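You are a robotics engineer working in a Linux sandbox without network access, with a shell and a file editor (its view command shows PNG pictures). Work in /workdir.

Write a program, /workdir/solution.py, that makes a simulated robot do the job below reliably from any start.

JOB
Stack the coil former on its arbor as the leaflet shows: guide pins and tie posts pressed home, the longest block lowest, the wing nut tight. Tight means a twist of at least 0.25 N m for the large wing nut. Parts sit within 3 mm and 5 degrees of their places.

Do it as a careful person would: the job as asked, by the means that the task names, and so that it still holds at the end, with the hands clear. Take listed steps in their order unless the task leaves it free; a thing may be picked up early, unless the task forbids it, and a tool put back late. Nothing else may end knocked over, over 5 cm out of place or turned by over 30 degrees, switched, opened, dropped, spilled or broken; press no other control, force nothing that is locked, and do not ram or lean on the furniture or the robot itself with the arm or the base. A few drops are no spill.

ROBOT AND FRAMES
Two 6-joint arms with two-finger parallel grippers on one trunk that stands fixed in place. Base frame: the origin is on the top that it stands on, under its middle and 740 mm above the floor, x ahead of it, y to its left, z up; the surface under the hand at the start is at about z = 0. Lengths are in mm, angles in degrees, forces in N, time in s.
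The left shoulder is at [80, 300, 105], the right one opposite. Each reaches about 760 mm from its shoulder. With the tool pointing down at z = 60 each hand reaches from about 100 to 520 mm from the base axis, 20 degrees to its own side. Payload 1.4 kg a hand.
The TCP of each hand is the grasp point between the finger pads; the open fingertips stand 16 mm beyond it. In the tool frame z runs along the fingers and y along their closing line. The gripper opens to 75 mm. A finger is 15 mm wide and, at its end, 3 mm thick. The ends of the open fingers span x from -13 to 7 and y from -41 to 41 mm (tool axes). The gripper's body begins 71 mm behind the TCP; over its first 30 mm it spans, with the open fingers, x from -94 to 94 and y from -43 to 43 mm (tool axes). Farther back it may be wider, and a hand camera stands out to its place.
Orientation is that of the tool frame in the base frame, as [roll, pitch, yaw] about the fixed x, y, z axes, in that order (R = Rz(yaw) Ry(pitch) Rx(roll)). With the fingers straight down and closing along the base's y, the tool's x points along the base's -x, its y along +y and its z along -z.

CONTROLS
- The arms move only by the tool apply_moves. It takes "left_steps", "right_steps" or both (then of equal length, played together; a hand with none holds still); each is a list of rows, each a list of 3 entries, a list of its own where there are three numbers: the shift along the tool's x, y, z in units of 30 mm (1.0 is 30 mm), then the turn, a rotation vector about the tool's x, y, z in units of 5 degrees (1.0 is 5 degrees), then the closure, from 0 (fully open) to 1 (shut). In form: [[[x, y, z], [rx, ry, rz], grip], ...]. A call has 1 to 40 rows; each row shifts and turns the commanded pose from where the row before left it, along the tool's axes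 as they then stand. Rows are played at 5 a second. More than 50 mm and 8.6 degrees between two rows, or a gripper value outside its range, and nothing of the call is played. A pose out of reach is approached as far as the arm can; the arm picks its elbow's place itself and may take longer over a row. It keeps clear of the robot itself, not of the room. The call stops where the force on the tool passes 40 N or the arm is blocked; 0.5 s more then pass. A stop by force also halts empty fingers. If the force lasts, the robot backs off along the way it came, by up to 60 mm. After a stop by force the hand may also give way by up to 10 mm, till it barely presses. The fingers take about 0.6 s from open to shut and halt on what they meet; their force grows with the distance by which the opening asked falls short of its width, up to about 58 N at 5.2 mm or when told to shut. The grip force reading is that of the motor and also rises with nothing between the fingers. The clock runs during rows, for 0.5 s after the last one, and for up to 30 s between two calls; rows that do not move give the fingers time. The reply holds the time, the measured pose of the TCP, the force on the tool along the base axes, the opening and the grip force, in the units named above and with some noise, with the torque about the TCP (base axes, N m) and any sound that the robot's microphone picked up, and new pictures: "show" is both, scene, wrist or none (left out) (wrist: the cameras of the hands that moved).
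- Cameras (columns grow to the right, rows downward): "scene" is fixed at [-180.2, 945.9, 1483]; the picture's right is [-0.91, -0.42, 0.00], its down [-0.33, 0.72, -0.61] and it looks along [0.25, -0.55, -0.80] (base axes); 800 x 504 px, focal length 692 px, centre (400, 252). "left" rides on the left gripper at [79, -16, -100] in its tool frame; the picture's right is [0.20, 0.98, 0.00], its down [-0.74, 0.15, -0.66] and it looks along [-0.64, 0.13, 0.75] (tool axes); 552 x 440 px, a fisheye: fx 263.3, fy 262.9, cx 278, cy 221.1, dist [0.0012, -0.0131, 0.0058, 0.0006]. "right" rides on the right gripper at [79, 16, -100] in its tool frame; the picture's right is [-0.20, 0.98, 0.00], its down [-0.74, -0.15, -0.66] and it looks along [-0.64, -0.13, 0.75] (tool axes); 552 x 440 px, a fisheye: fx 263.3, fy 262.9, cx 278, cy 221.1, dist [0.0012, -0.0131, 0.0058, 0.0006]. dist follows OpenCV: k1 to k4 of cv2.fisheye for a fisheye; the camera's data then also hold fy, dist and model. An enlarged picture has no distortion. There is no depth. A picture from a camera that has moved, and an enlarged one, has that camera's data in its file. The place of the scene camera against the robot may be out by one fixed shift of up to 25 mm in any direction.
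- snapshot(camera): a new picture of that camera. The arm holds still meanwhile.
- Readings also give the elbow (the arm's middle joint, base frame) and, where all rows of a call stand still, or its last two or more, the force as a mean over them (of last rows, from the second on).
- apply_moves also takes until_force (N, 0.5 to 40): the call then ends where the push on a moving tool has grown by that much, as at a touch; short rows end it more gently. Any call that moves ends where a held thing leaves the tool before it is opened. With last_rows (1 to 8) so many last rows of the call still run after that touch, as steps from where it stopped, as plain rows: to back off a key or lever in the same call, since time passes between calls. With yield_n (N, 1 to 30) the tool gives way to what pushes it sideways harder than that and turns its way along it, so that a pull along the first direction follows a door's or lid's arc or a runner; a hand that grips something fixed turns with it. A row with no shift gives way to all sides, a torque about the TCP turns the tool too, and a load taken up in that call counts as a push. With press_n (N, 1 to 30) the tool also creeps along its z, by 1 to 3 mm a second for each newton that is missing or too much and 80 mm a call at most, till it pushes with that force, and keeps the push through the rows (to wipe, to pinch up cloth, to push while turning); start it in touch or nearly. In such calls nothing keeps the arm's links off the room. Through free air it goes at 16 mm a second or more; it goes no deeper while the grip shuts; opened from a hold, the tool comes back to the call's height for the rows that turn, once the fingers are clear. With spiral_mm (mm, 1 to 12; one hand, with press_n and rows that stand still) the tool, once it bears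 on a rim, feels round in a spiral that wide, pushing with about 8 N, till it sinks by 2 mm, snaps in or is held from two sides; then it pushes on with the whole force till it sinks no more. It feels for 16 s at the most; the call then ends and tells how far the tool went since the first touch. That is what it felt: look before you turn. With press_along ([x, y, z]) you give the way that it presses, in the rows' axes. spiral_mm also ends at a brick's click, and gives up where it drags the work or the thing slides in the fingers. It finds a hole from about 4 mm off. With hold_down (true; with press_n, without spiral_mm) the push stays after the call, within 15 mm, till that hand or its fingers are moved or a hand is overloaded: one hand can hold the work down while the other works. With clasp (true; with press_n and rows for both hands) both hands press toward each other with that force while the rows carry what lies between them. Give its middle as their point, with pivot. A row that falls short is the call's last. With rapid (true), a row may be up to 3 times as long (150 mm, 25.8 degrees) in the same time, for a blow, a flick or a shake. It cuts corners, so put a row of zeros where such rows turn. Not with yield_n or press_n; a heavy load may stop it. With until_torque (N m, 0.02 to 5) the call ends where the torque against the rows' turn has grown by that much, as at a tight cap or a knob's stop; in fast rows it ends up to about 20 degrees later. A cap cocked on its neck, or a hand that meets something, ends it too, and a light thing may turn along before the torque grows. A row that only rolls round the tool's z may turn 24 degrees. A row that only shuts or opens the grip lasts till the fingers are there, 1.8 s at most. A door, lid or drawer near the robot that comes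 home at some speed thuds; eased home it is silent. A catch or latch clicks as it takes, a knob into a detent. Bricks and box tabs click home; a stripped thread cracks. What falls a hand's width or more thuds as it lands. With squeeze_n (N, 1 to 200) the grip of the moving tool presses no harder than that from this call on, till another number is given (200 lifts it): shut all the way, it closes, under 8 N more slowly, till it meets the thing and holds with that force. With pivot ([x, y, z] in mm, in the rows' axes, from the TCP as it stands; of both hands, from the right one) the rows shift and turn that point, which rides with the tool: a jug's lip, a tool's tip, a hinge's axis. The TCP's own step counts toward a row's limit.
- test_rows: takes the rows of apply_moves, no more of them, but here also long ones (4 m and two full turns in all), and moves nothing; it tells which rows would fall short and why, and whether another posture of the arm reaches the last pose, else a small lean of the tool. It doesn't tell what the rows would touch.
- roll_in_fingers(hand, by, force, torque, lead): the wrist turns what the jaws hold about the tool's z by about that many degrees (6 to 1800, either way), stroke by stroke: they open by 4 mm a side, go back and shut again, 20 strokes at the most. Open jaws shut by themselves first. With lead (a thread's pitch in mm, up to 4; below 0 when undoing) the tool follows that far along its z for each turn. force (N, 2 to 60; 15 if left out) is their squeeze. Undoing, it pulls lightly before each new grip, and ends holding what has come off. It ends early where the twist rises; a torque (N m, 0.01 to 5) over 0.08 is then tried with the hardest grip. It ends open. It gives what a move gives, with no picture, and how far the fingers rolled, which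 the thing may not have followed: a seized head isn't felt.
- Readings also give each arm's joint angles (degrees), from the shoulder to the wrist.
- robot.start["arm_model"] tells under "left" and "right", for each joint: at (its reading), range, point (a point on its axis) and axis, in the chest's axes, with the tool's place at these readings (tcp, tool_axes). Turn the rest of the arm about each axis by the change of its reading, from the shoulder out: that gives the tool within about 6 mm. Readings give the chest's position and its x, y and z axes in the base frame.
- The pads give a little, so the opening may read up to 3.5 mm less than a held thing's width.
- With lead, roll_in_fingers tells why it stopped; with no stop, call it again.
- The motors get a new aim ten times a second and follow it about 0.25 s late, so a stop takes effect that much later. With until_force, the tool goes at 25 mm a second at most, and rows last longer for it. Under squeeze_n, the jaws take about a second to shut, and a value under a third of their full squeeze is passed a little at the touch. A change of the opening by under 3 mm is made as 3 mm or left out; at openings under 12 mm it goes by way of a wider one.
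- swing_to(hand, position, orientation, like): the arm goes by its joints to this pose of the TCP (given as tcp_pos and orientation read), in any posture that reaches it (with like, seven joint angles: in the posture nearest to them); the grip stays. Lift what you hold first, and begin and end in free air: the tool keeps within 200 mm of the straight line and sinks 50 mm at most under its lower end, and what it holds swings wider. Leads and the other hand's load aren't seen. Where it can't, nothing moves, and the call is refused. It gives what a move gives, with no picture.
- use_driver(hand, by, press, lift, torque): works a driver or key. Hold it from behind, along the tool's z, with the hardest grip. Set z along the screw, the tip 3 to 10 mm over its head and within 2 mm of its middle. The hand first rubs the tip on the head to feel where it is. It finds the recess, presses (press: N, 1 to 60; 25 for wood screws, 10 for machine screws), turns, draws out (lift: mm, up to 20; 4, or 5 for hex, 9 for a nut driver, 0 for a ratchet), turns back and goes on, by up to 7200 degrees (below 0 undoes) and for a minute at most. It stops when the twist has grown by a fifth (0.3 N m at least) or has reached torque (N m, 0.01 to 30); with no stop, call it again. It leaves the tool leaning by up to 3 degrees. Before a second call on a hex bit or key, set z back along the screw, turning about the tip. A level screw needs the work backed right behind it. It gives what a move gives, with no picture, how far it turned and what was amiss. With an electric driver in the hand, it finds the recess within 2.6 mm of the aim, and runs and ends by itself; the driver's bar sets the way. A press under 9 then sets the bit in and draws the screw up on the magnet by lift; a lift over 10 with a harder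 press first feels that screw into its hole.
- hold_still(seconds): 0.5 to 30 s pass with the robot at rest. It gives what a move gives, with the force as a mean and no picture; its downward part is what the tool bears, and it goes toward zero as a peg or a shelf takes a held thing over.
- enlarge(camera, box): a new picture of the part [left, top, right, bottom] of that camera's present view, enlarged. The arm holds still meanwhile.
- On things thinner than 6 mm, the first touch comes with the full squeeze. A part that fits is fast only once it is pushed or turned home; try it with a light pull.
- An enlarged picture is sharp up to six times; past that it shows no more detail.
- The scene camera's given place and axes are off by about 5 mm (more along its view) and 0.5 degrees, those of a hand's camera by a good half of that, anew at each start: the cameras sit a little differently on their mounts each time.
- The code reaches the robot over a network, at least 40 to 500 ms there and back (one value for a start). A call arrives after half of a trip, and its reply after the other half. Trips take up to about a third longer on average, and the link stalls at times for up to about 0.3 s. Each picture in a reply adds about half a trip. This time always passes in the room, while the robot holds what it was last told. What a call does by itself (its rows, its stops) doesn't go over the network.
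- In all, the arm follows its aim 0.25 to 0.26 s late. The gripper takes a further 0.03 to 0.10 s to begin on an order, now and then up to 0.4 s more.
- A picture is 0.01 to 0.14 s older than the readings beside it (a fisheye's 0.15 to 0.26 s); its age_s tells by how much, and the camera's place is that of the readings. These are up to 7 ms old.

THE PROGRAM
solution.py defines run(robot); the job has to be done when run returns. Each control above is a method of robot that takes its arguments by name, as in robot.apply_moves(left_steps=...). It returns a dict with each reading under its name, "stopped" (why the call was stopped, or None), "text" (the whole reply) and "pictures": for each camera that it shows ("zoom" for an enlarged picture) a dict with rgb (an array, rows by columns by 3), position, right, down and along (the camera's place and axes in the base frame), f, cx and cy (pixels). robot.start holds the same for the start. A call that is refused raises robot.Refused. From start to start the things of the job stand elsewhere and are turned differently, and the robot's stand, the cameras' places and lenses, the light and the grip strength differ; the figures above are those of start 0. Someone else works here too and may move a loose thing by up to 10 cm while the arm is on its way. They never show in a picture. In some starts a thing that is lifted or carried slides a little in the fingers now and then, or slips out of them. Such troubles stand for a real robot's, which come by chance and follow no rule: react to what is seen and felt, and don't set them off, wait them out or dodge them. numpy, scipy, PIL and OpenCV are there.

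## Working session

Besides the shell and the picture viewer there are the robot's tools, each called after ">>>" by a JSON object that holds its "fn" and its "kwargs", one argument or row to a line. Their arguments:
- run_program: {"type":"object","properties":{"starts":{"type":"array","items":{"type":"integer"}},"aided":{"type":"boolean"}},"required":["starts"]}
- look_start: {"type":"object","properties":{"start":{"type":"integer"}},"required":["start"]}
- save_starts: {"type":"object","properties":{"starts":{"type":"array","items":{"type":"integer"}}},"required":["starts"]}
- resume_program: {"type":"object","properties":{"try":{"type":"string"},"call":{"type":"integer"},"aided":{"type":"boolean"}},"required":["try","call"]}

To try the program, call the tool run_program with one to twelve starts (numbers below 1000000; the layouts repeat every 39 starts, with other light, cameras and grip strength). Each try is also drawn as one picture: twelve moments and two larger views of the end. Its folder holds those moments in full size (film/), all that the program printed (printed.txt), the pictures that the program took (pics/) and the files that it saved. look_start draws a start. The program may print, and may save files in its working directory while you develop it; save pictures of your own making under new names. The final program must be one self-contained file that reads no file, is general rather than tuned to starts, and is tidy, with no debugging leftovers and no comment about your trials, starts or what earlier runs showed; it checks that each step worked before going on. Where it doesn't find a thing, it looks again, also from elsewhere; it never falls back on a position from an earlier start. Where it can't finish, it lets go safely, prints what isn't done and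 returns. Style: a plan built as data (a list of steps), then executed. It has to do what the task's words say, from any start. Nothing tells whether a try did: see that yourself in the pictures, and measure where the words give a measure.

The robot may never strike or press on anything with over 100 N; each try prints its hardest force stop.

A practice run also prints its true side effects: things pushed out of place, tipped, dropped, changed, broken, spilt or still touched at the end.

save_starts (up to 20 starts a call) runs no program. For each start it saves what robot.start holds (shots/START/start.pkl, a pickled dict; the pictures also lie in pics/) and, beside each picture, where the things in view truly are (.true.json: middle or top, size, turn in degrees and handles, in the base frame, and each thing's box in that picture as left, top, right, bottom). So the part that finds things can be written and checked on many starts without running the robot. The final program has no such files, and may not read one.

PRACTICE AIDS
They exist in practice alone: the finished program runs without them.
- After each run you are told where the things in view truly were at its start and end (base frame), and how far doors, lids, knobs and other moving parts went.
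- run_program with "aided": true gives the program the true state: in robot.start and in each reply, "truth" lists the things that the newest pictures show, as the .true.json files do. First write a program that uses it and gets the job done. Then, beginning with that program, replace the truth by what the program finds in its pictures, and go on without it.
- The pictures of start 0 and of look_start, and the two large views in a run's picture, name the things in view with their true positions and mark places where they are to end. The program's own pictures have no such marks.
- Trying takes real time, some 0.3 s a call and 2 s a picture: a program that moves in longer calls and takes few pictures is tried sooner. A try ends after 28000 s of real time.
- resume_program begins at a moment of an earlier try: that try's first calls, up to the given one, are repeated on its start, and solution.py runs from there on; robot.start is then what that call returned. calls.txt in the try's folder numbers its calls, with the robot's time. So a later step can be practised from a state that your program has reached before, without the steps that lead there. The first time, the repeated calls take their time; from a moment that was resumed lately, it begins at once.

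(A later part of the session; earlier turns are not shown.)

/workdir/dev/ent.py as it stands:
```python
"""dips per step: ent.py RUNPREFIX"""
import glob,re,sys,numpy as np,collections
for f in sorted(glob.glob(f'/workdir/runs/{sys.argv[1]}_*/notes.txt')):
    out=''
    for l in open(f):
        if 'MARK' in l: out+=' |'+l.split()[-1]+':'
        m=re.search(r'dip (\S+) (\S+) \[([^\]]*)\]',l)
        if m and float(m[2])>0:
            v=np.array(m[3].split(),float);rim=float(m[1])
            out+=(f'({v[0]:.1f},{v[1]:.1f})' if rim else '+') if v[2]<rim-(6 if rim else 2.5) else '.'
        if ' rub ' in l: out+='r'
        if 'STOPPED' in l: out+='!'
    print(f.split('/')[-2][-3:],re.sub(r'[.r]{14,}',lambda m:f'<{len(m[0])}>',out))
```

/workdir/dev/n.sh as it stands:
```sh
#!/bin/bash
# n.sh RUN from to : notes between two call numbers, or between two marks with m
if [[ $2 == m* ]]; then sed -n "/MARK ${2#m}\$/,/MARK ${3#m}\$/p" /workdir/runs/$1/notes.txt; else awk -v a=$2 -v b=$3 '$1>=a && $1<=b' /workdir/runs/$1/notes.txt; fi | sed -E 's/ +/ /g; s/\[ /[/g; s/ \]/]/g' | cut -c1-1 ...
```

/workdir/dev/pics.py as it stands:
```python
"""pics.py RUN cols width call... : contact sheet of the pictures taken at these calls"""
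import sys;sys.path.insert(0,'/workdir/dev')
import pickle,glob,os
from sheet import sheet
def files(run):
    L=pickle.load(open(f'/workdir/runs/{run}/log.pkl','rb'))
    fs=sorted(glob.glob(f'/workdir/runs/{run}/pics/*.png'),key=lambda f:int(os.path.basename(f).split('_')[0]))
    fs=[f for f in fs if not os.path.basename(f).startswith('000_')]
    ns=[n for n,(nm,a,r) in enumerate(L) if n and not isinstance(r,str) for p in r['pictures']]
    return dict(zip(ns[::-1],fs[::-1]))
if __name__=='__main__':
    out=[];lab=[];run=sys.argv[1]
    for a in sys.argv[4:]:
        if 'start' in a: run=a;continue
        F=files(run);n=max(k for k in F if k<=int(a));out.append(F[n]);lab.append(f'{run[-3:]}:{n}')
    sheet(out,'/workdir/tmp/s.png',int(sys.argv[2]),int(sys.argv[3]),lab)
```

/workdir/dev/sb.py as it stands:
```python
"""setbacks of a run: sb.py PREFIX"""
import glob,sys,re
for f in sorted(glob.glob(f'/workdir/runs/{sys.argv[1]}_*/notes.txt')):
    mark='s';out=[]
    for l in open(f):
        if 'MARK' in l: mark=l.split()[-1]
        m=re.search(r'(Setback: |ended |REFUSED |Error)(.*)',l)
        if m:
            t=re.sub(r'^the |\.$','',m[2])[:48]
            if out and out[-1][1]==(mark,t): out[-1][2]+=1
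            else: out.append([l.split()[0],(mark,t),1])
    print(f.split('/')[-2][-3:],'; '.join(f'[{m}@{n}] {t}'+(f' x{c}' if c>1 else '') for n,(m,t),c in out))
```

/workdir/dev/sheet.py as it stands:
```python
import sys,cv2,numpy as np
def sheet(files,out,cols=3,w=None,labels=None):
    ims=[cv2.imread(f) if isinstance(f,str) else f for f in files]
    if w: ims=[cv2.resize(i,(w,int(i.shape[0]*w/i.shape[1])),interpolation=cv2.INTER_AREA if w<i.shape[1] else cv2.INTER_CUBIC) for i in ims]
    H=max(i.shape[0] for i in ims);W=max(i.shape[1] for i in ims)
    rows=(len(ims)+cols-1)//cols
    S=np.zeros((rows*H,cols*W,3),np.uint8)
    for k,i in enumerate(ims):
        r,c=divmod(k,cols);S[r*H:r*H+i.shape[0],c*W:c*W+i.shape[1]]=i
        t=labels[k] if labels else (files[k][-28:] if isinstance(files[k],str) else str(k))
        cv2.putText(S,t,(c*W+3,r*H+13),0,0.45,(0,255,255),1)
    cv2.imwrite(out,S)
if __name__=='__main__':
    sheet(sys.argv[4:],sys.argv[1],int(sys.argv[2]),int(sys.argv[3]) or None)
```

>>> {"fn": "run_program", "kwargs": {
  "starts": [390,391,392,394,395,396,398,399,401,409,410,411]
}}

```text
start 390: the program ran to its end; ended at 1530 s after 630 calls; force stops 0; side effects: none; picture: runs/032_start390/film.png
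truly, at the start (base frame, mm): cheek plate middle [330.0, 330.0, 17.0], turned 9.0 degrees; red former block middle [500.0, -321.0, 6.0], turned -45.0 degrees; cheek plate middle [344.0, 243.0, 17.0], turned 9.0 degrees; yellow former block middle [350.0, -195.0, 6.0], turned 139.0 degrees; cheek plate middle [358.0, 157.0, 17.0], turned 9.0 degrees; green former block middle [273.0, -390.0, 6.0], turned 107.0 degrees; cheek plate middle [469.0, 352.0, 17.0], turned 9.0 degrees; blue former block middle [503.0, -69.0, 6.0], turned -173.0 degrees; cheek plate middle [482.0, 265.0, 17.0], turned 9.0 degrees; white former block middle [189.0, -198.0, 6.0], turned 64.0 degrees; cheek plate middle [496.0, 179.0, 17.0], turned 9.0 degrees; guide pin middle [469.0, -185.0, 59.0], turned -63.0 degrees; guide pin middle [514.0, -162.0, 59.0], turned -63.0 degrees; brass tie post middle [446.0, 25.0, 7.0], turned 109.0 degrees; brass tie post middle [135.0, 141.0, 7.0], turned 133.0 degrees; large wing nut middle [196.0, -28.0, 11.0], turned -147.0 degrees
truly, at the end (base frame, mm): cheek plate middle [385.0, -35.0, 50.0], turned -93.0 degrees; red former block middle [385.0, -35.0, 59.0], turned 87.0 degrees; cheek plate middle [385.0, -35.0, 67.0], turned -93.0 degrees; yellow former block middle [385.0, -35.0, 76.0], turned -93.0 degrees; cheek plate middle [385.0, -35.0, 84.0], turned -93.0 degrees; green former block middle [385.0, -35.0, 93.0], turned -93.0 degrees; cheek plate middle [385.0, -35.0, 101.0], turned -93.0 degrees; blue former block middle [385.0, -35.0, 110.0], turned 87.0 degrees; cheek plate middle [385.0, -35.0, 118.0], turned -94.0 degrees; cheek plate middle [385.0, -35.0, 135.0], turned -94.0 degrees; guide pin middle [384.0, -55.0, 92.0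], turned -78.0 degrees; brass tie post middle [381.0, -105.0, 58.0], turned -104.0 degrees; brass tie post middle [389.0, 35.0, 58.0], turned 93.0 degrees; large wing nut middle [385.0, -35.0, 156.0], turned -74.0 degrees; ribbed plate rest middle [413.0, 254.0, 7.0], turned -81.0 degrees; post block middle [280.0, -90.0, 8.0], turned -90.0 degrees
629 1526s The coil former is stacked and its nut is tight. | setbacks 4 | wall 10357 cpu 210

start 391: the program ran to its end; ended at 1368 s after 607 calls; force stops 0; side effects: none; picture: runs/032_start391/film.png
truly, at the start (base frame, mm): cheek plate middle [292.0, 361.0, 17.0], turned -16.0 degrees; red former block middle [396.0, -403.0, 6.0], turned -94.0 degrees; cheek plate middle [269.0, 277.0, 17.0], turned -16.0 degrees; yellow former block middle [505.0, -294.0, 6.0], turned -68.0 degrees; cheek plate middle [245.0, 192.0, 17.0], turned -16.0 degrees; green former block middle [453.0, -175.0, 6.0], turned 133.0 degrees; cheek plate middle [427.0, 323.0, 17.0], turned -16.0 degrees; blue former block middle [298.0, -450.0, 6.0], turned 56.0 degrees; cheek plate middle [404.0, 239.0, 17.0], turned -16.0 degrees; white former block middle [257.0, -217.0, 6.0], turned 20.0 degrees; cheek plate middle [380.0, 154.0, 17.0], turned -16.0 degrees; guide pin middle [332.0, -260.0, 59.0], turned -98.0 degrees; guide pin middle [382.0, -267.0, 59.0], turned -98.0 degrees; brass tie post middle [530.0, 98.0, 7.0], turned -171.0 degrees; brass tie post middle [244.0, -14.0, 7.0], turned 4.0 degrees; large wing nut middle [501.0, -10.0, 11.0], turned -96.0 degrees
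truly, at the end (base frame, mm): cheek plate middle [385.0, -35.0, 50.0], turned -93.0 degrees; red former block middle [385.0, -35.0, 59.0], turned 87.0 degrees; cheek plate middle [385.0, -35.0, 118.0], turned 86.0 degrees; yellow former block middle [385.0, -35.0, 76.0], turned 87.0 degrees; cheek plate middle [385.0, -35.0, 135.0], turned 86.0 degrees; green former block middle [385.0, -35.0, 93.0], turned 87.0 degrees; cheek plate middle [385.0, -35.0, 101.0], turned -93.0 degrees; cheek plate middle [385.0, -35.0, 67.0], turned -93.0 degrees; white former block middle [385.0, -35.0, 127.0], turned 86.0 degrees; cheek plate middle [385.0, -35.0, 84.0], turned -93.0 degrees; guide pin middle [384.0, -55.0, 92.0], turned -34.0 degrees; guide pin middle [386.0, -15.0, 92.0], turned -110.0 degrees; brass tie post middle [389.0, 35.0, 58.0], turned 106.0 degrees; brass tie post middle [381.0, -105.0, 58.0], turned -89.0 degrees; large wing nut middle [385.0, -35.0, 156.0], turned -42.0 degrees; pin block middle [361.0, -264.0, 15.0], turned -98.0 degrees
606 1364s The coil former is stacked and its nut is tight. | setbacks 1 | wall 9159 cpu 198

start 392: the program ran to its end; ended at 1782 s after 667 calls; force stops 0; side effects: none; picture: runs/032_start392/film.png
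truly, at the start (base frame, mm): cheek plate middle [288.0, 420.0, 17.0], turned 21.0 degrees; red former block middle [128.0, -102.0, 6.0], turned -137.0 degrees; cheek plate middle [319.0, 338.0, 17.0], turned 21.0 degrees; yellow former block middle [464.0, 103.0, 6.0], turned -104.0 degrees; cheek plate middle [351.0, 256.0, 17.0], turned 21.0 degrees; green former block middle [274.0, -394.0, 6.0], turned 49.0 degrees; cheek plate middle [418.0, 471.0, 17.0], turned 21.0 degrees; blue former block middle [440.0, -247.0, 6.0], turned -152.0 degrees; cheek plate middle [450.0, 389.0, 17.0], turned 21.0 degrees; white former block middle [164.0, 56.0, 6.0], turned -13.0 degrees; cheek plate middle [482.0, 307.0, 17.0], turned 21.0 degrees; guide pin middle [476.0, -67.0, 59.0], turned -122.0 degrees; guide pin middle [518.0, -93.0, 59.0], turned -122.0 degrees; brass tie post middle [269.0, -119.0, 7.0], turned 27.0 degrees; brass tie post middle [154.0, -194.0, 7.0], turned -98.0 degrees; large wing nut middle [463.0, 4.0, 11.0], turned 13.0 degrees
truly, at the end (base frame, mm): cheek plate middle [385.0, 65.0, 67.0], turned -92.0 degrees; red former block middle [385.0, 65.0, 59.0], turned -94.0 degrees; cheek plate middle [385.0, 65.0, 50.0], turned -94.0 degrees; yellow former block middle [385.0, 65.0, 76.0], turned -93.0 degrees; cheek plate middle [385.0, 65.0, 84.0], turned -93.0 degrees; green former block middle [385.0, 65.0, 93.0], turned 87.0 degrees; cheek plate middle [385.0, 65.0, 118.0], turned -92.0 degrees; blue former block middle [385.0, 65.0, 110.0], turned -92.0 degrees; cheek plate middle [385.0, 65.0, 101.0], turned -91.0 degrees; white former block middle [385.0, 65.0, 127.0], turned -92.0 degrees; cheek plate middle [385.0, 65.0, 135.0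], turned -92.0 degrees; guide pin middle [384.0, 45.0, 93.0], turned -67.0 degrees; guide pin middle [386.0, 85.0, 92.0], turned 175.0 degrees; brass tie post middle [381.0, -5.0, 58.0], turned -84.0 degrees; brass tie post middle [389.0, 135.0, 58.0], turned 88.0 degrees; large wing nut middle [385.0, 65.0, 156.0], turned 128.0 degrees
666 1776s The coil former is stacked and its nut is tight. | setbacks 6 | wall 11303 cpu 230

start 394: the program ran to its end; ended at 1499 s after 548 calls; force stops 0; side effects: none; picture: runs/032_start394/film.png
truly, at the start (base frame, mm): cheek plate middle [305.0, 269.0, 17.0], turned -3.0 degrees; red former block middle [500.0, -518.0, 6.0], turned -169.0 degrees; cheek plate middle [300.0, 182.0, 17.0], turned -3.0 degrees; yellow former block middle [162.0, -1.0, 6.0], turned -19.0 degrees; cheek plate middle [295.0, 94.0, 17.0], turned -3.0 degrees; green former block middle [259.0, -324.0, 6.0], turned -107.0 degrees; cheek plate middle [445.0, 261.0, 17.0], turned -3.0 degrees; blue former block middle [157.0, -433.0, 6.0], turned -114.0 degrees; cheek plate middle [440.0, 174.0, 17.0], turned -3.0 degrees; white former block middle [331.0, -209.0, 6.0], turned -14.0 degrees; cheek plate middle [434.0, 86.0, 17.0], turned -3.0 degrees; guide pin middle [398.0, -294.0, 59.0], turned -76.0 degrees; guide pin middle [447.0, -285.0, 59.0], turned -84.0 degrees; brass tie post middle [136.0, 113.0, 7.0], turned 93.0 degrees; brass tie post middle [152.0, -94.0, 7.0], turned -76.0 degrees; large wing nut middle [419.0, -3.0, 11.0], turned -154.0 degrees
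truly, at the end (base frame, mm): cheek plate middle [335.0, -85.0, 84.0], turned -93.0 degrees; cheek plate middle [335.0, -85.0, 50.0], turned -93.0 degrees; cheek plate middle [335.0, -85.0, 67.0], turned -93.0 degrees; cheek plate middle [335.0, -85.0, 101.0], turned -93.0 degrees; cheek plate middle [335.0, -85.0, 118.0], turned -93.0 degrees; white former block middle [335.0, -85.0, 127.0], turned 86.0 degrees; cheek plate middle [335.0, -85.0, 135.0], turned -93.0 degrees; guide pin middle [334.0, -105.0, 92.0], turned 43.0 degrees; guide pin middle [336.0, -65.0, 92.0], turned -34.0 degrees; brass tie post middle [331.0, -155.0, 58.0], turned -94.0 degrees; brass tie post middle [339.0, -15.0, 58.0], turned 71.0 degrees; large wing nut middle [335.0, -85.0, 156.0], turned 86.0 degrees; ribbed plate rest middle [370.0, 178.0, 7.0], turned -93.0 degrees; pin block middle [423.0, -290.0, 15.0], turned -82.0 degrees; post block middle [230.0, -140.0, 8.0], turned -90.0 degrees; former arbor middle [335.0, -85.0, 86.0], turned -93.0 degrees
547 1495s The coil former is stacked and its nut is tight. | setbacks 1 | wall 9539 cpu 181

start 395: the program ran to its end; ended at 1357 s after 587 calls; force stops 0; side effects: none; picture: runs/032_start395/film.png
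truly, at the start (base frame, mm): cheek plate middle [358.0, 349.0, 17.0], turned 2.0 degrees; red former block middle [468.0, -448.0, 6.0], turned -163.0 degrees; cheek plate middle [360.0, 261.0, 17.0], turned 2.0 degrees; yellow former block middle [265.0, -236.0, 6.0], turned 174.0 degrees; cheek plate middle [363.0, 174.0, 17.0], turned 2.0 degrees; green former block middle [229.0, -349.0, 6.0], turned 13.0 degrees; cheek plate middle [498.0, 353.0, 17.0], turned 2.0 degrees; blue former block middle [406.0, -280.0, 6.0], turned 15.0 degrees; cheek plate middle [500.0, 265.0, 17.0], turned 2.0 degrees; white former block middle [628.0, -323.0, 6.0], turned -162.0 degrees; cheek plate middle [503.0, 178.0, 17.0], turned 2.0 degrees; guide pin middle [480.0, -217.0, 59.0], turned -90.0 degrees; guide pin middle [530.0, -217.0, 59.0], turned -90.0 degrees; brass tie post middle [132.0, -9.0, 7.0], turned -3.0 degrees; brass tie post middle [150.0, 40.0, 7.0], turned -123.0 degrees; large wing nut middle [464.0, -139.0, 11.0], turned 117.0 degrees
truly, at the end (base frame, mm): cheek plate middle [385.0, -35.0, 67.0], turned -93.0 degrees; red former block middle [385.0, -35.0, 59.0], turned -93.0 degrees; cheek plate middle [385.0, -35.0, 50.0], turned -93.0 degrees; yellow former block middle [385.0, -35.0, 76.0], turned -93.0 degrees; cheek plate middle [385.0, -35.0, 84.0], turned -93.0 degrees; green former block middle [385.0, -35.0, 93.0], turned -93.0 degrees; cheek plate middle [385.0, -35.0, 101.0], turned -93.0 degrees; blue former block middle [385.0, -35.0, 110.0], turned 86.0 degrees; cheek plate middle [385.0, -35.0, 118.0], turned -93.0 degrees; white former block middle [385.0, -35.0, 127.0], turned -93.0 degrees; cheek plate middle [385.0, -35.0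, 135.0], turned -93.0 degrees; guide pin middle [384.0, -55.0, 92.0], turned -62.0 degrees; guide pin middle [386.0, -15.0, 92.0], turned -123.0 degrees; brass tie post middle [381.0, -105.0, 58.0], turned -132.0 degrees; brass tie post middle [389.0, 35.0, 58.0], turned 91.0 degrees; large wing nut middle [385.0, -35.0, 156.0], turned 111.0 degrees
586 1353s The coil former is stacked and its nut is tight. | setbacks 3 | wall 9180 cpu 179

start 396: the program ran to its end; ended at 1417 s after 608 calls; force stops 0; side effects: none; picture: runs/032_start396/film.png
truly, at the start (base frame, mm): cheek plate middle [300.0, 331.0, 17.0], turned -26.0 degrees; red former block middle [347.0, -501.0, 6.0], turned -126.0 degrees; cheek plate middle [261.0, 252.0, 17.0], turned -26.0 degrees; yellow former block middle [241.0, -273.0, 6.0], turned 19.0 degrees; cheek plate middle [222.0, 173.0, 17.0], turned -26.0 degrees; green former block middle [194.0, -545.0, 6.0], turned 76.0 degrees; cheek plate middle [425.0, 269.0, 17.0], turned -26.0 degrees; blue former block middle [219.0, -428.0, 6.0], turned -35.0 degrees; cheek plate middle [386.0, 190.0, 17.0], turned -26.0 degrees; white former block middle [492.0, -381.0, 6.0], turned -173.0 degrees; cheek plate middle [347.0, 111.0, 17.0], turned -26.0 degrees; guide pin middle [415.0, -305.0, 59.0], turned -80.0 degrees; guide pin middle [464.0, -296.0, 59.0], turned -80.0 degrees; brass tie post middle [410.0, -66.0, 7.0], turned 178.0 degrees; brass tie post middle [226.0, -12.0, 7.0], turned -133.0 degrees; large wing nut middle [458.0, 0.0, 11.0], turned -173.0 degrees
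truly, at the end (base frame, mm): cheek plate middle [335.0, -85.0, 50.0], turned -93.0 degrees; red former block middle [335.0, -85.0, 59.0], turned 87.0 degrees; cheek plate middle [335.0, -85.0, 135.0], turned 86.0 degrees; yellow former block middle [335.0, -85.0, 76.0], turned -93.0 degrees; cheek plate middle [335.0, -85.0, 118.0], turned -94.0 degrees; cheek plate middle [335.0, -85.0, 67.0], turned -93.0 degrees; cheek plate middle [335.0, -85.0, 84.0], turned -93.0 degrees; white former block middle [335.0, -85.0, 127.0], turned 86.0 degrees; cheek plate middle [335.0, -85.0, 101.0], turned -93.0 degrees; guide pin middle [334.0, -105.0, 92.0], turned -48.0 degrees; guide pin middle [336.0, -65.0, 92.0], turned -137.0 degrees; brass tie post middle [331.0, -155.0, 58.0], turned -73.0 degrees; brass tie post middle [339.0, -15.0, 58.0], turned 85.0 degrees; large wing nut middle [335.0, -85.0, 156.0], turned -90.0 degrees; ribbed plate rest middle [323.0, 221.0, 7.0], turned -116.0 degrees; pin block middle [442.0, -301.0, 15.0], turned -80.0 degrees
607 1414s The coil former is stacked and its nut is tight. | setbacks 4 | wall 9292 cpu 217

start 398: the program ran to its end; ended at 5430 s after 1376 calls; force stops 0; side effects: none; picture: runs/032_start398/film.png
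truly, at the start (base frame, mm): cheek plate middle [338.0, 223.0, 17.0], turned 2.0 degrees; red former block middle [276.0, -422.0, 6.0], turned 145.0 degrees; cheek plate middle [341.0, 135.0, 17.0], turned 2.0 degrees; yellow former block middle [262.0, -305.0, 6.0], turned 163.0 degrees; cheek plate middle [343.0, 47.0, 17.0], turned 2.0 degrees; green former block middle [517.0, -368.0, 6.0], turned 159.0 degrees; cheek plate middle [478.0, 227.0, 17.0], turned 2.0 degrees; blue former block middle [318.0, -530.0, 6.0], turned -33.0 degrees; cheek plate middle [481.0, 139.0, 17.0], turned 2.0 degrees; white former block middle [434.0, -460.0, 6.0], turned 22.0 degrees; cheek plate middle [483.0, 52.0, 17.0], turned 2.0 degrees; guide pin middle [468.0, -270.0, 59.0], turned -89.0 degrees; guide pin middle [518.0, -269.0, 59.0], turned -89.0 degrees; brass tie post middle [477.0, -40.0, 7.0], turned 27.0 degrees; brass tie post middle [261.0, -53.0, 7.0], turned 29.0 degrees; large wing nut middle [193.0, -80.0, 11.0], turned -24.0 degrees
truly, at the end (base frame, mm): cheek plate middle [385.0, -135.0, 101.0], turned 90.0 degrees; cheek plate middle [385.0, -135.0, 67.0], turned 90.0 degrees; cheek plate middle [385.0, -134.0, 135.0], turned 90.0 degrees; cheek plate middle [385.0, -135.0, 118.0], turned 90.0 degrees; cheek plate middle [385.0, -135.0, 84.0], turned 90.0 degrees; brass tie post middle [385.0, -205.0, 58.0], turned -86.0 degrees; post block middle [280.0, -190.0, 8.0], turned -90.0 degrees; ribbed plate rest middle [411.0, 132.0, 7.0], turned -87.0 degrees; former arbor middle [385.0, -135.0, 86.0], turned -90.0 degrees; pin block middle [498.0, -269.0, 15.0], turned -89.0 degrees
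1375 5411s Stopped: the wing nut was given up. Not done: stack wing nut, screw_down wing nut. | setbacks 13 | wall 10932 cpu 2928

start 399: the program ran to its end; ended at 2072 s after 846 calls; force stops 0; side effects: none; picture: runs/032_start399/film.png
truly, at the start (base frame, mm): cheek plate middle [340.0, 221.0, 17.0], turned 4.0 degrees; red former block middle [279.0, -330.0, 6.0], turned 69.0 degrees; cheek plate middle [347.0, 133.0, 17.0], turned 4.0 degrees; yellow former block middle [442.0, -609.0, 6.0], turned 38.0 degrees; cheek plate middle [353.0, 46.0, 17.0], turned 4.0 degrees; green former block middle [457.0, -113.0, 6.0], turned -76.0 degrees; cheek plate middle [480.0, 231.0, 17.0], turned 4.0 degrees; blue former block middle [173.0, -159.0, 6.0], turned 105.0 degrees; cheek plate middle [486.0, 144.0, 17.0], turned 4.0 degrees; white former block middle [475.0, -254.0, 6.0], turned 126.0 degrees; cheek plate middle [493.0, 56.0, 17.0], turned 4.0 degrees; guide pin middle [433.0, -346.0, 59.0], turned -79.0 degrees; guide pin middle [482.0, -337.0, 59.0], turned -79.0 degrees; brass tie post middle [335.0, -187.0, 7.0], turned 84.0 degrees; brass tie post middle [330.0, -414.0, 7.0], turned 158.0 degrees; large wing nut middle [183.0, 118.0, 11.0], turned 140.0 degrees
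truly, at the end (base frame, mm): cheek plate middle [385.0, -135.0, 101.0], turned 87.0 degrees; red former block middle [385.0, -135.0, 59.0], turned 87.0 degrees; cheek plate middle [385.0, -135.0, 67.0], turned 87.0 degrees; yellow former block middle [385.0, -135.0, 76.0], turned 87.0 degrees; cheek plate middle [385.0, -135.0, 50.0], turned 87.0 degrees; green former block middle [385.0, -135.0, 93.0], turned 87.0 degrees; cheek plate middle [385.0, -135.0, 135.0], turned 86.0 degrees; cheek plate middle [385.0, -135.0, 118.0], turned 87.0 degrees; white former block middle [385.0, -135.0, 127.0], turned -93.0 degrees; cheek plate middle [385.0, -135.0, 84.0], turned 87.0 degrees; guide pin middle [384.0, -155.0, 92.0], turned -78.0 degrees; guide pin middle [386.0, -115.0, 92.0], turned -152.0 degrees; brass tie post middle [389.0, -65.0, 58.0], turned 77.0 degrees; brass tie post middle [381.0, -205.0, 58.0], turned -80.0 degrees; large wing nut middle [385.0, -135.0, 156.0], turned -40.0 degrees; post block middle [280.0, -190.0, 8.0], turned -90.0 degrees
845 2068s The coil former is stacked and its nut is tight. | setbacks 8 | wall 10180 cpu 327

start 401: the program ran to its end; ended at 1316 s after 554 calls; force stops 0; side effects: none; picture: runs/032_start401/film.png
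truly, at the start (base frame, mm): cheek plate middle [325.0, 369.0, 17.0], turned -10.0 degrees; red former block middle [429.0, -365.0, 6.0], turned 92.0 degrees; cheek plate middle [309.0, 282.0, 17.0], turned -10.0 degrees; yellow former block middle [475.0, -62.0, 6.0], turned 59.0 degrees; cheek plate middle [294.0, 196.0, 17.0], turned -10.0 degrees; green former block middle [483.0, 60.0, 6.0], turned -77.0 degrees; cheek plate middle [463.0, 343.0, 17.0], turned -10.0 degrees; blue former block middle [443.0, -470.0, 6.0], turned -15.0 degrees; cheek plate middle [447.0, 257.0, 17.0], turned -10.0 degrees; white former block middle [266.0, -295.0, 6.0], turned -81.0 degrees; cheek plate middle [431.0, 171.0, 17.0], turned -10.0 degrees; guide pin middle [364.0, -149.0, 59.0], turned -102.0 degrees; guide pin middle [413.0, -160.0, 59.0], turned -102.0 degrees; brass tie post middle [189.0, 49.0, 7.0], turned -10.0 degrees; brass tie post middle [349.0, -221.0, 7.0], turned 179.0 degrees; large wing nut middle [233.0, -149.0, 11.0], turned 61.0 degrees
truly, at the end (base frame, mm): cheek plate middle [385.0, 15.0, 67.0], turned -93.0 degrees; red former block middle [385.0, 15.0, 59.0], turned -93.0 degrees; cheek plate middle [385.0, 15.0, 84.0], turned -93.0 degrees; yellow former block middle [385.0, 15.0, 76.0], turned 87.0 degrees; cheek plate middle [385.0, 15.0, 50.0], turned -93.0 degrees; green former block middle [385.0, 15.0, 93.0], turned -93.0 degrees; cheek plate middle [385.0, 15.0, 135.0], turned -93.0 degrees; blue former block middle [385.0, 15.0, 110.0], turned 86.0 degrees; cheek plate middle [385.0, 15.0, 118.0], turned -93.0 degrees; white former block middle [385.0, 15.0, 127.0], turned 87.0 degrees; cheek plate middle [385.0, 15.0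, 101.0], turned -93.0 degrees; guide pin middle [384.0, -5.0, 92.0], turned -63.0 degrees; guide pin middle [386.0, 35.0, 92.0], turned -169.0 degrees; brass tie post middle [381.0, -55.0, 58.0], turned -77.0 degrees; brass tie post middle [389.0, 85.0, 58.0], turned 113.0 degrees; large wing nut middle [385.0, 15.0, 156.0], turned 161.0 degrees
553 1312s The coil former is stacked and its nut is tight. | setbacks 2 | wall 10290 cpu 179

start 409: the program ran to its end; ended at 1441 s after 647 calls; force stops 0; side effects: none; picture: runs/032_start409/film.png
truly, at the start (base frame, mm): cheek plate middle [230.0, 381.0, 17.0], turned 0.0 degrees; red former block middle [385.0, -399.0, 6.0], turned 141.0 degrees; cheek plate middle [230.0, 293.0, 17.0], turned 0.0 degrees; yellow former block middle [279.0, -171.0, 6.0], turned -14.0 degrees; cheek plate middle [230.0, 206.0, 17.0], turned 0.0 degrees; green former block middle [473.0, -260.0, 6.0], turned 167.0 degrees; cheek plate middle [370.0, 382.0, 17.0], turned 0.0 degrees; blue former block middle [270.0, -334.0, 6.0], turned 86.0 degrees; cheek plate middle [370.0, 294.0, 17.0], turned 0.0 degrees; white former block middle [55.0, -82.0, 6.0], turned -172.0 degrees; cheek plate middle [370.0, 206.0, 17.0], turned 0.0 degrees; guide pin middle [376.0, -172.0, 59.0], turned -108.0 degrees; guide pin middle [423.0, -188.0, 59.0], turned -108.0 degrees; brass tie post middle [375.0, -16.0, 7.0], turned -125.0 degrees; brass tie post middle [435.0, -44.0, 7.0], turned 39.0 degrees; large wing nut middle [95.0, 87.0, 11.0], turned -169.0 degrees
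truly, at the end (base frame, mm): cheek plate middle [285.0, 15.0, 118.0], turned -95.0 degrees; red former block middle [285.0, 15.0, 59.0], turned -94.0 degrees; cheek plate middle [285.0, 15.0, 135.0], turned -95.0 degrees; yellow former block middle [285.0, 15.0, 76.0], turned 86.0 degrees; cheek plate middle [285.0, 15.0, 84.0], turned -94.0 degrees; cheek plate middle [285.0, 15.0, 101.0], turned -94.0 degrees; cheek plate middle [285.0, 15.0, 50.0], turned -93.0 degrees; cheek plate middle [285.0, 15.0, 67.0], turned -94.0 degrees; guide pin middle [284.0, -5.0, 92.0], turned -48.0 degrees; guide pin middle [286.0, 35.0, 92.0], turned 159.0 degrees; brass tie post middle [289.0, 85.0, 58.0], turned 90.0 degrees; brass tie post middle [281.0, -55.0, 58.0], turned -88.0 degrees; large wing nut middle [285.0, 15.0, 156.0], turned 57.0 degrees; ribbed plate rest middle [300.0, 294.0, 7.0], turned -90.0 degrees; pin block middle [403.0, -179.0, 15.0], turned -113.0 degrees; post block middle [180.0, -40.0, 8.0], turned -90.0 degrees
646 1437s The coil former is stacked and its nut is tight. | setbacks 4 | wall 8239 cpu 215

start 410: the program ran to its end; ended at 1239 s after 566 calls; force stops 0; side effects: none; picture: runs/032_start410/film.png
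truly, at the start (base frame, mm): cheek plate middle [334.0, 351.0, 17.0], turned 6.0 degrees; red former block middle [625.0, -377.0, 6.0], turned 138.0 degrees; cheek plate middle [343.0, 264.0, 17.0], turned 6.0 degrees; yellow former block middle [172.0, -19.0, 6.0], turned 20.0 degrees; cheek plate middle [351.0, 177.0, 17.0], turned 6.0 degrees; green former block middle [321.0, -259.0, 6.0], turned 2.0 degrees; cheek plate middle [473.0, 365.0, 17.0], turned 6.0 degrees; blue former block middle [452.0, -266.0, 6.0], turned -123.0 degrees; cheek plate middle [482.0, 278.0, 17.0], turned 6.0 degrees; white former block middle [187.0, -145.0, 6.0], turned -79.0 degrees; cheek plate middle [491.0, 191.0, 17.0], turned 6.0 degrees; guide pin middle [401.0, -161.0, 59.0], turned -103.0 degrees; guide pin middle [450.0, -172.0, 59.0], turned -103.0 degrees; brass tie post middle [257.0, 40.0, 7.0], turned 161.0 degrees; brass tie post middle [346.0, -176.0, 7.0], turned 129.0 degrees; large wing nut middle [498.0, -1.0, 11.0], turned -114.0 degrees
truly, at the end (base frame, mm): cheek plate middle [385.0, -35.0, 50.0], turned -93.0 degrees; red former block middle [385.0, -35.0, 59.0], turned -93.0 degrees; cheek plate middle [385.0, -35.0, 67.0], turned -93.0 degrees; yellow former block middle [385.0, -35.0, 76.0], turned 87.0 degrees; cheek plate middle [385.0, -35.0, 84.0], turned -93.0 degrees; green former block middle [385.0, -35.0, 93.0], turned 87.0 degrees; cheek plate middle [385.0, -35.0, 101.0], turned -93.0 degrees; blue former block middle [385.0, -35.0, 110.0], turned -93.0 degrees; cheek plate middle [385.0, -35.0, 118.0], turned -93.0 degrees; white former block middle [385.0, -35.0, 127.0], turned -94.0 degrees; cheek plate middle [385.0, -35.0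, 135.0], turned -94.0 degrees; guide pin middle [384.0, -55.0, 92.0], turned -79.0 degrees; brass tie post middle [381.0, -105.0, 58.0], turned -86.0 degrees; large wing nut middle [385.0, -35.0, 156.0], turned -9.0 degrees; ribbed plate rest middle [412.0, 271.0, 7.0], turned -84.0 degrees; pin block middle [431.0, -167.0, 15.0], turned -101.0 degrees
565 1235s The coil former is stacked and its nut is tight. | setbacks 0 | wall 8761 cpu 168

start 411: the program ran to its end; ended at 1504 s after 654 calls; force stops 0; side effects: none; picture: runs/032_start411/film.png
truly, at the start (base frame, mm): cheek plate middle [301.0, 345.0, 17.0], turned 2.0 degrees; red former block middle [484.0, -461.0, 6.0], turned 154.0 degrees; cheek plate middle [304.0, 257.0, 17.0], turned 2.0 degrees; yellow former block middle [204.0, -399.0, 6.0], turned 32.0 degrees; cheek plate middle [306.0, 170.0, 17.0], turned 2.0 degrees; green former block middle [170.0, -210.0, 6.0], turned 176.0 degrees; cheek plate middle [441.0, 349.0, 17.0], turned 2.0 degrees; blue former block middle [483.0, -82.0, 6.0], turned -40.0 degrees; cheek plate middle [444.0, 262.0, 17.0], turned 2.0 degrees; white former block middle [305.0, -192.0, 6.0], turned 170.0 degrees; cheek plate middle [446.0, 174.0, 17.0], turned 2.0 degrees; guide pin middle [415.0, -232.0, 59.0], turned -94.0 degrees; guide pin middle [465.0, -236.0, 59.0], turned -94.0 degrees; brass tie post middle [350.0, -307.0, 7.0], turned -140.0 degrees; brass tie post middle [244.0, -12.0, 7.0], turned 167.0 degrees; large wing nut middle [158.0, -99.0, 11.0], turned -128.0 degrees
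truly, at the end (base frame, mm): cheek plate middle [385.0, -35.0, 101.0], turned -92.0 degrees; red former block middle [385.0, -35.0, 59.0], turned -93.0 degrees; cheek plate middle [385.0, -35.0, 84.0], turned -92.0 degrees; yellow former block middle [385.0, -35.0, 76.0], turned 87.0 degrees; cheek plate middle [385.0, -35.0, 50.0], turned -92.0 degrees; green former block middle [385.0, -35.0, 93.0], turned 88.0 degrees; cheek plate middle [385.0, -35.0, 135.0], turned -93.0 degrees; blue former block middle [385.0, -35.0, 110.0], turned 88.0 degrees; cheek plate middle [385.0, -35.0, 118.0], turned -93.0 degrees; white former block middle [385.0, -35.0, 127.0], turned 87.0 degrees; cheek plate middle [385.0, -35.0, 67.0], turned -93.0 degrees; guide pin middle [384.0, -55.0, 92.0], turned -78.0 degrees; guide pin middle [386.0, -15.0, 92.0], turned -122.0 degrees; brass tie post middle [381.0, -105.0, 58.0], turned -100.0 degrees; brass tie post middle [389.0, 35.0, 58.0], turned 98.0 degrees; large wing nut middle [385.0, -35.0, 156.0], turned 121.0 degrees
653 1500s The coil former is stacked and its nut is tight. | setbacks 4 | wall 9011 cpu 206
```

```bash
cd /workdir && python dev/sb.py 032; python dev/ent.py 032; cat tmp/pl_all.txt | cut -c1-220
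```

```text
390 [1@95] guide pin lies otherwise than it did; [15@477] right arm cannot reach so far; [15@478] wing nut does not show well in the fingers x2
391 [c@106] fingers did not close well on the wing nut
392 [c@115] left arm was stopped: stopped in row 5 (left han; [9@302] right arm was stopped: stopped in row 9 (right h; [12@379] left arm was stopped: stopped in row 8 (left han; [13@432] tie post does not snap in; [13@450] right hand is not where it should push x2
394 [15@418] left arm was stopped: stopped in row 7 (left han
395 [9@294] right arm was stopped: stopped in row 7 (right h; [12@373] left arm was stopped: stopped in row 6 (left han; [15@462] wing nut lies otherwise than it did
396 [3@152] right arm was stopped: stopped in row 7 (right h; [5@203] yellow block lies otherwise than it did; [6@233] left arm was stopped: stopped in row 9 (left han; [15@458] wing nut lies otherwise than it did
398 [7@213] green block is no longer where it was; [15@488] wing nut does not show well in the fingers x3; [15@496] left arm was stopped: stopped in row 7 (left han; [15@606] part does not lie where it can be gripped x3; [15@909] no wing nut lies within reach; [15@1012] wing nut is no longer where it was; [15@1156] part does not lie where it can be gripped x2; [15@1375] no wing nut lies within reach
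399 [5@212] yellow block does not go on; [6@271] plate does not go on x3; [7@415] green block does not go on x2; [14@675] tie post lies otherwise than it did; [15@704] wing nut lies otherwise than it did
401 [1@80] guide pin lies otherwise than it did x2
409 [1@83] guide pin lies otherwise than it did; [4@154] left arm was stopped: stopped in row 6 (left han; [15@470] right arm was stopped: stopped in row 6 (right h; [15@495] left arm was stopped: stopped in row 5 (left han
410 
411 [5@220] yellow block does not go on x2; [8@323] plate is no longer where it was; [10@369] plate lies otherwise than it did
390  |0:..r |1:..r |c: |2:(-0.4,-0.1).(-0.4,-0.0) |3:(0.2,-0.9)(-0.4,-0.6) |4:(-0.8,-0.1)(-0.3,-0.7) |5:.(0.3,0.9)(0.2,0.6) |6:(-0.5,-0.1)(-1.1,1.0) |7:.(0.3,0.7)(-0.2,0.6) |8:.(-0.7,0.0) |9:.(0.1,0.2)(-0.3,0.0) |10:.(-0.2,-0.0)(0.1,-0.3) |11:.(-0.8,-0.5)(-0.4,-0.5) |12:(0.8,-0.4)(0.3,-1.1) |13:+ |14:.r |15:...(0.9,1.2) |16:!
391  |0:. |1:.r |c: |2:(0.5,0.3)(0.8,1.0) |3:(-0.1,-0.0)(1.1,0.0) |4:(0.4,1.2)(0.3,1.6) |5:(0.3,0.1)(-0.2,-0.5) |6:(-0.4,1.2)(-0.1,1.2) |7:(-0.0,-0.6)(-0.1,0.0) |8:.(0.4,0.8)(0.3,0.9) |9:(-0.3,0.3)(0.1,0.9) |10:.(-0.0,0.2)(0.7,-0.3) |11:(-0.3,-0.3)(0.2,0.4) |12:(0.2,-1.2)(0.0,-1.2) |13:+r |14:.r |15:.(-0.9,-0.3) |16:!!
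392  |0:..r |1:. |c:! |2:..(0.2,1.5)(0.5,0.5) |3:..(0.3,-0.4)(0.2,-0.4) |4:(0.1,0.4)(0.2,0.1) |5:..(0.2,-1.1)(1.0,-0.8) |6:.(-0.2,0.1) |7:(-0.0,0.2)(-0.1,0.3) |8:..(-0.3,0.3)(-0.8,0.5) |9:!.(-0.7,-0.3)(-0.4,0.0) |10:(0.4,-0.5)(0.2,-0.6) |11:(0.1,-0.2)(-0.2,0.3) |12:!(0.1,-0.5)(0.2,-0.8) |13:.+r..r.r.r |14:.r |15:(1.2,-0.3) |16:!!
394  |0:..r..r..r |1:.r |c: |2:(-0.7,-0.4)(-0.8,-0.2) |3:(0.1,0.0)(-0.1,0.5) |4:.(0.0,0.3)(0.3,-0.4) |5:(-0.5,0.8)(-0.2,1.1) |6:(-0.5,0.0)(-0.6,-0.9) |7:(-0.4,-0.3)(-0.2,0.6) |8:..(-0.1,0.5)(-0.1,0.1) |9:(-0.0,-0.8)(0.3,-1.1) |10:(-0.8,-0.2)(-0.6,-1.2) |11:(-0.1,-0.1)(0.2,-0.6) |12:(-0.3,0.2)(-0.9,-0.7) |13:+ |14:+ |15:!(0.0,0.4) |16:!!
395  |0:.r |1:.r |c: |2:(-0.5,-0.6)(-0.2,-0.9) |3:.(-0.6,-0.3)(-0.3,0.2) |4:(-0.6,0.2)(-1.0,-0.6) |5:(0.2,-0.2)(0.1,-0.1) |6:.(0.8,0.3)(0.7,-0.5) |7:.(-0.8,0.5)(-0.5,-0.2) |8:(0.6,-1.2)(0.3,-1.6) |9:!(-0.1,0.1)(0.4,1.1) |10:(0.5,-0.2)(0.3,-0.7) |11:.(-0.0,0.3)(0.3,-0.2) |12:!.(-0.4,0.4)(-0.4,-0.5) |13:+ |14:.r |15:.(-0.2,-0.4) |16:!
396  |0:..r |1:. |c: |2:.(0.5,-0.2)(0.2,0.8) |3:!(1.1,-0.1)(1.0,-0.8) |4:(0.7,0.1)(0.7,0.7) |5:(1.4,0.4)(0.7,-0.5) |6:!(0.3,-0.2)(0.3,0.8) |7:(0.1,-0.8)(0.1,-1.0) |8:(0.3,0.8)(0.5,1.0) |9:(0.2,-0.6)(0.4,-1.2) |10:(0.6,0.8)(0.7,1.0) |11:.(-0.8,-0.3)(0.2,-0.6) |12:(-0.4,-1.1)(-0.1,-1.2) |13:. |14:. |15:(0.3,0.8) |16:!!!!
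398  |0:.+ |1:..r |c: |2:(-0.8,-0.3)(0.2,0.5) |3:(0.8,-0.3)(0.3,-0.5) |4:(-1.3,-0.8)(0.2,-0.6) |5:(-1.1,-0.7)(-0.3,-0.2) |6:....r(-1.5,-0.4)(-0.6,-0.1) |7:(0.2,0.8)(0.0,-0.2) |8:....r....r(-0.3,-0.7) |9:..(1.1,0.3)(0.7,0.5) |10:(-0.1,0.2)(0.1,-0.1) |11:.(-0.4,-0.4)(-0.2,0.2) |12:(0.3,-0.2)(0.1,-0.3) |13:+ |14:..r..r |15:!
399  |0:.r |1:. |c: |2:(-0.2,0.1)(0.1,0.3) |3:.(-0.6,-0.1)(-0.0,0.2) |4:(0.3,0.2)(0.5,0.3) |5:....r....r..(0.1,1.1)(0.2,0.9) |6:<37>(-1.3,2.5)(1.0,0.3) |7:<29>(0.6,-0.2) |8:(0.7,0.6)(0.4,0.3) |9:.(-0.3,-0.7)(-0.5,0.2) |10:(0.7,-0.2)(0.7,0.8) |11:(-0.2,0.5)(-0.3,0.1) |12:(0.3,0.5)(-0.8,-0.1) |13:+ |14:+ |15:(-1.2,-0.8) |16:!
401  |0:.r |1:..r |c: |2:(0.0,-0.2)(-0.2,0.2) |3:(0.0,-0.6)(0.1,-1.2) |4:(0.4,-0.7)(0.4,-0.4) |5:....r(0.4,0.3) |6:(0.0,-0.6)(0.0,-0.2) |7:(-0.1,-0.4)(0.4,0.2) |8:..(0.1,-0.4)(-0.1,0.3) |9:(0.1,-0.8)(-0.2,-1.1) |10:(0.3,-0.0)(0.4,0.6) |11:.(0.8,-0.0)(0.7,-0.3) |12:(-0.2,-0.1)(-0.2,-0.6) |13:+ |14:..r..r+ |15:....r |16:!!
409  |0:. |1:. |c: |2:(-0.4,-0.0)(-0.6,-0.2) |3:(-0.0,0.1)(0.4,-0.8) |4:!.(-0.1,0.3)(-0.5,0.0) |5:(-0.1,-0.0)(0.7,-0.7) |6:.(-0.7,0.5)(-0.8,0.3) |7:.(0.2,0.5)(0.8,0.0) |8:.(-0.3,0.0)(-0.8,-0.5) |9:.(-0.2,0.0)(-0.1,-0.6) |10:(-1.1,0.5)(-1.0,-0.6) |11:.(0.3,0.4)(0.3,0.5) |12:(-1.4,0.8)(-0.8,-1.2) |13:+ |14:.+ |15:!!(0.6,-0.0) |16:!!!
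410  |0:.r |1:.r |c: |2:(0.5,-0.9)(0.3,-1.0) |3:(0.6,0.5)(0.2,-0.1) |4:(0.3,-0.9)(0.4,-1.0) |5:(-0.3,-0.0)(0.1,0.6) |6:(-0.5,-0.4)(-1.0,-0.2) |7:.(-0.1,-0.6)(-0.0,-0.1) |8:..(0.9,-0.3)(1.1,-1.0) |9:.(-0.6,-0.6)(-0.4,-0.3) |10:(0.6,-1.2)(0.6,-1.8) |11:..(-0.4,-1.4)(-0.2,0.1) |12:(0.5,-1.0)(0.8,-1.1) |13:+ |14:+ |15:(-0.6,0.7) |16:!!
411  |0:.r |1:. |c: |2:(-0.5,-0.4)(-0.5,-1.3) |3:(0.3,-1.0)(0.2,-1.0) |4:.(-0.0,-0.2)(0.2,-1.2) |5:<24>(0.1,0.5)(0.0,0.8) |6:.(-1.2,0.2)(-1.5,-0.4) |7:(0.3,-0.2)(0.2,-0.5) |8:(-0.7,-0.5)(-0.9,-1.3) |9:(-0.3,-1.0)(-0.8,-2.1) |10:(-1.3,-0.4)(-0.8,-1.4) |11:.(-0.1,-0.5)(0.5,0.8) |12:.(0.4,-0.5)(-0.0,-1.0) |13:+ |14:.. |15:(0.9,-0.6) |16:!
195 r11 r5 *r6>blu l15 r13 l20 r12 l19 r19 l16 l18 l15 l-6 l17 r9 *l0>l16 r13 turn r90/50 (66s)
157 r16 r10 *r-12>win l16 r13^21 l19 r16 l18 *r15>r16 l15 r19 *l15>r11 *r15>r0 *l15>r11 r12 *l10>l17 l18 turn r90/35 (45s)
158 r10 l7 *l-4>win l16 l15 l21 l7 l20 r21 l18 r17 l18 l1 l17 r6 l-9 r7 turn l20/40 (34s)
159 r13 r7 r10 r10 r14 *r9>r19 r14 r10 r13 r18 l3 r1 l-3 *l15>r13 *r14>l11 *r5>r17 turn r80/25 (36s)
160 r14 r7 l15 r12 l20 r12 l21 r21 l18 r22 l18 *r10>l0 l17 r9 l2 l-2 turn r90/25 (27s)
161 r11 r5 l15 r14 l20 r16 l19 r4 l17 r18 l16 r-4 l16 *l15>r15 *l15>l12 *r12>l16 turn r90/45 (32s)
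162 r14 r7 *r1>tie l16 r15 l19 r11 l20 r20 l19 r11 r4 r0 *l15>l8 r17 l8 l2 turn r90/20 (56s)
163 r13 r7 l15 r14 l18 r11 l19 *r-9>r21 l19 r18 l16 r2 *l15>l7 r12 *r15>l12 r9 turn r80/40 (33s)
164 r12 r6 r7 r8 r11 r7 r11 r10 *l15>r3 r14 *l14>r3 r-3 *l14>r3 r13 *l12>l13 l8 turn r70/20 (37s)
165 r13 r7 *r8>tie r6 r16 r10 r9 r9 *r14G>r15 *l15>r4 r17 *l14>r7 *r11>r0 *l14>r7 r14 *r15>l11 l19 turn r80/25 (70s)
166 r15 l9 *r3>tie l12 r12 l16 l15 l15 r16 l14 r17 l13 *r15>r0 l16 r17 l9 *r4>l9 turn r100/55 (60s)
167 r13 l8 l15 r15 l20 r-14 l20 l15 l18 r16 l18 r3 l17 r3 *r15>l14 r15 turn l10/40 (26s)
168 r15 r9 *l12>tie *l5>win l16 r15 l18 r16 l18 *r15>l18 l15 r14 l13 r4 l1 r-7 l11 l18 turn l10/45 (58s)
208 r15 r9 l15^27 r18 l20 r-5 l21 r18 l21 r10 *l15>l10 r5 *l15>l10 r10 *r15>l14 r-7 turn r100/30 (33s)
170 r15 l9 l15 r11 l21 r17 l20 r17 l18 *r1>r20 l17 l3 l17 r-3 l12 l14 turn l10/40 (27s)
210 r14 r8 l15 *r15>r20 l20 r16 l20 *r9>l20 l15 l10 *l15>l10 r-1 *l12>l10 r6 l8 l1 turn r100/40 (53s)
Traceback (most recent call last):
ValueError: not enough values to unpack (expected 2, got 0)

During handling of the above exception, another exception occurred:

Traceback (most recent call last):
  File "/workdir/dev/pl.py", line 31, in <module>
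    test(W,a)
    ~~~~^^^^^
  File "/workdir/dev/pl.py", line 20, in test
    try: h,p=W.fetch(st);thing=h.held;OUT.append((f'^{p.low-st.home:.0f}' if p.low-st.home>20 else '')+' ')
             ~~~~~~~^^^^
  File "/workdir/src/80_handling.py", line 259, in fetch
    hand = self.seize(grasp)
  File "/workdir/dev/pl.py", line 5, in seize
    g.hand.held,g.hand.hold,g.hand.opening=g.thing,inverse(g.grip),g.width-1.5;OUT.append(g.hand.name[0]+str(round(g.rating))+'G'*any(g.sidestep));return g.hand
                                                   ~~~~~~~^^^^^^^^
numpy.linalg.LinAlgError: 0-dimensional array given. Array must be at least two-dimensional
```

View /workdir/runs/032_start398/film.png

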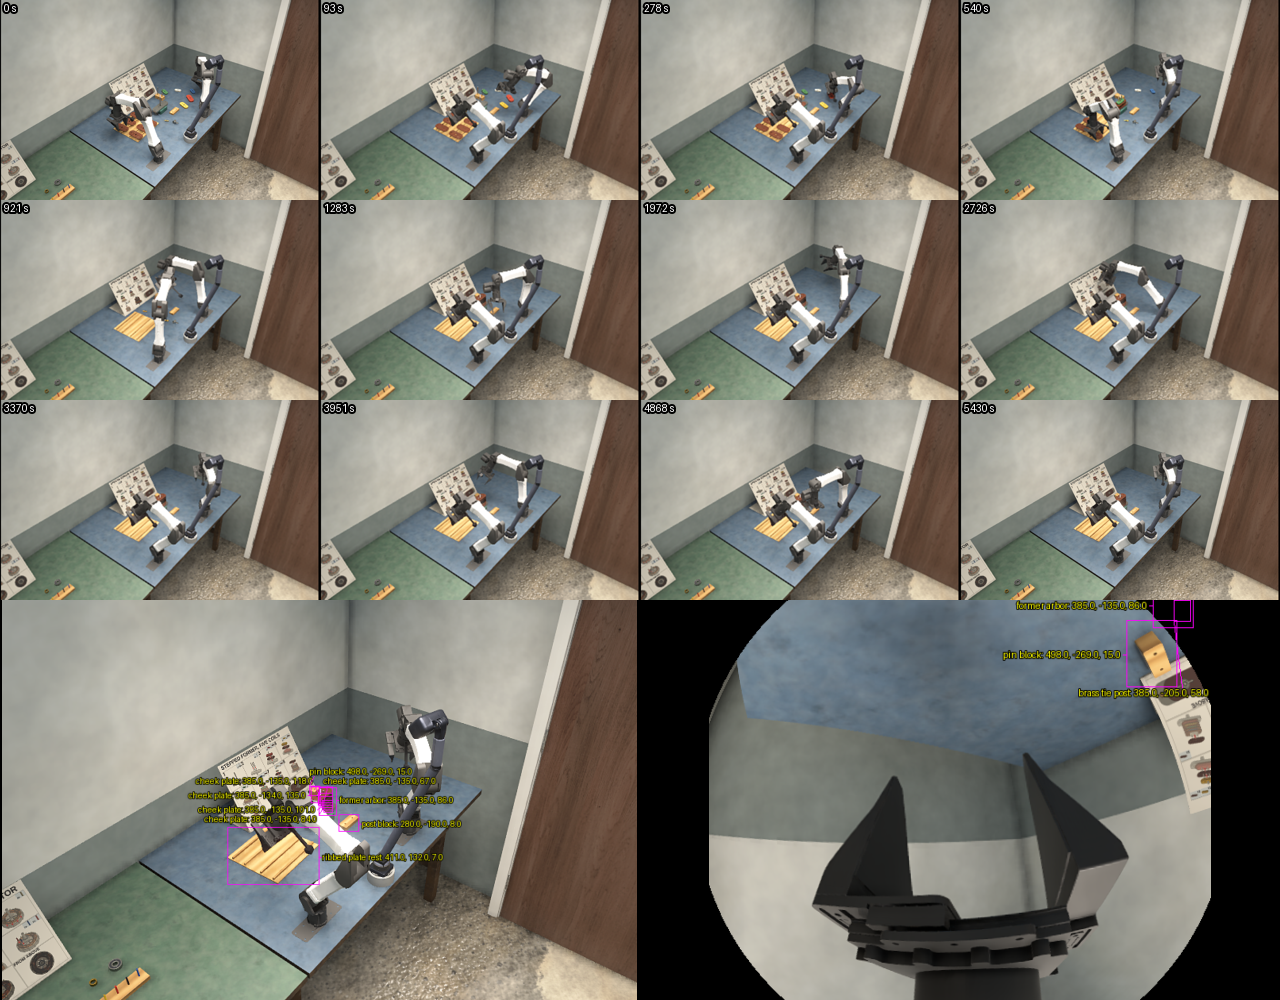

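```bash
cd /workdir && dev/n.sh 032_start398 478 1400 | cut -c1-190; python dev/pics.py 032_start398 4 400 482 488 489 490 499 502 606 1012
```

```text
478 1075s HEARD snap
480 1080s MARK 15
480 1080s choose wing nut left 8 lean 90 [-3. 10. 3.] at [202. -83. 10.]
483 1090s again 0.67 [0.5 2.2 2.2 -0.7 -0.3 -0.8]
488 1102s load 0.39 [0. -0. 0. -0. 0. 0.] w 24.1
488 1102s Setback: the wing nut does not show well in the fingers.
491 1106s load 0.4 [0. -0. 0. -0. 0. 0.] w 24.1
491 1106s Setback: the wing nut does not show well in the fingers.
492 1106s load 0.39 [0. -0. 0. -0. 0. 0.] w 24.1
492 1106s Setback: the wing nut does not show well in the fingers.
494 1115s STOPPED stopped in row 7 (left hand): the held thing left the tool; the commanded pose is now the 
496 1117s Setback: the left arm was stopped: stopped in row 7 (left hand): the held thing left the tool; the commanded pose is now
606 1656s Setback: the part does not lie where it can be gripped.
732 2258s Setback: the part does not lie where it can be gripped.
889 2984s Setback: the part does not lie where it can be gripped.
909 3090s Setback: no wing nut lies within reach.
1009 3559s choose wing nut right 28 lean 35 [5. 3. 19.] at [208. -37. 20.]
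1012 3577s again 0.31 False
1012 3577s Setback: the wing nut is no longer where it was.
1156 4278s Setback: the part does not lie where it can be gripped.
1265 4850s Setback: the part does not lie where it can be gripped.
1375 5411s Setback: no wing nut lies within reach.
1375 5411s Stopped: the wing nut was given up. Not done: stack wing nut, screw_down wing nut.
```

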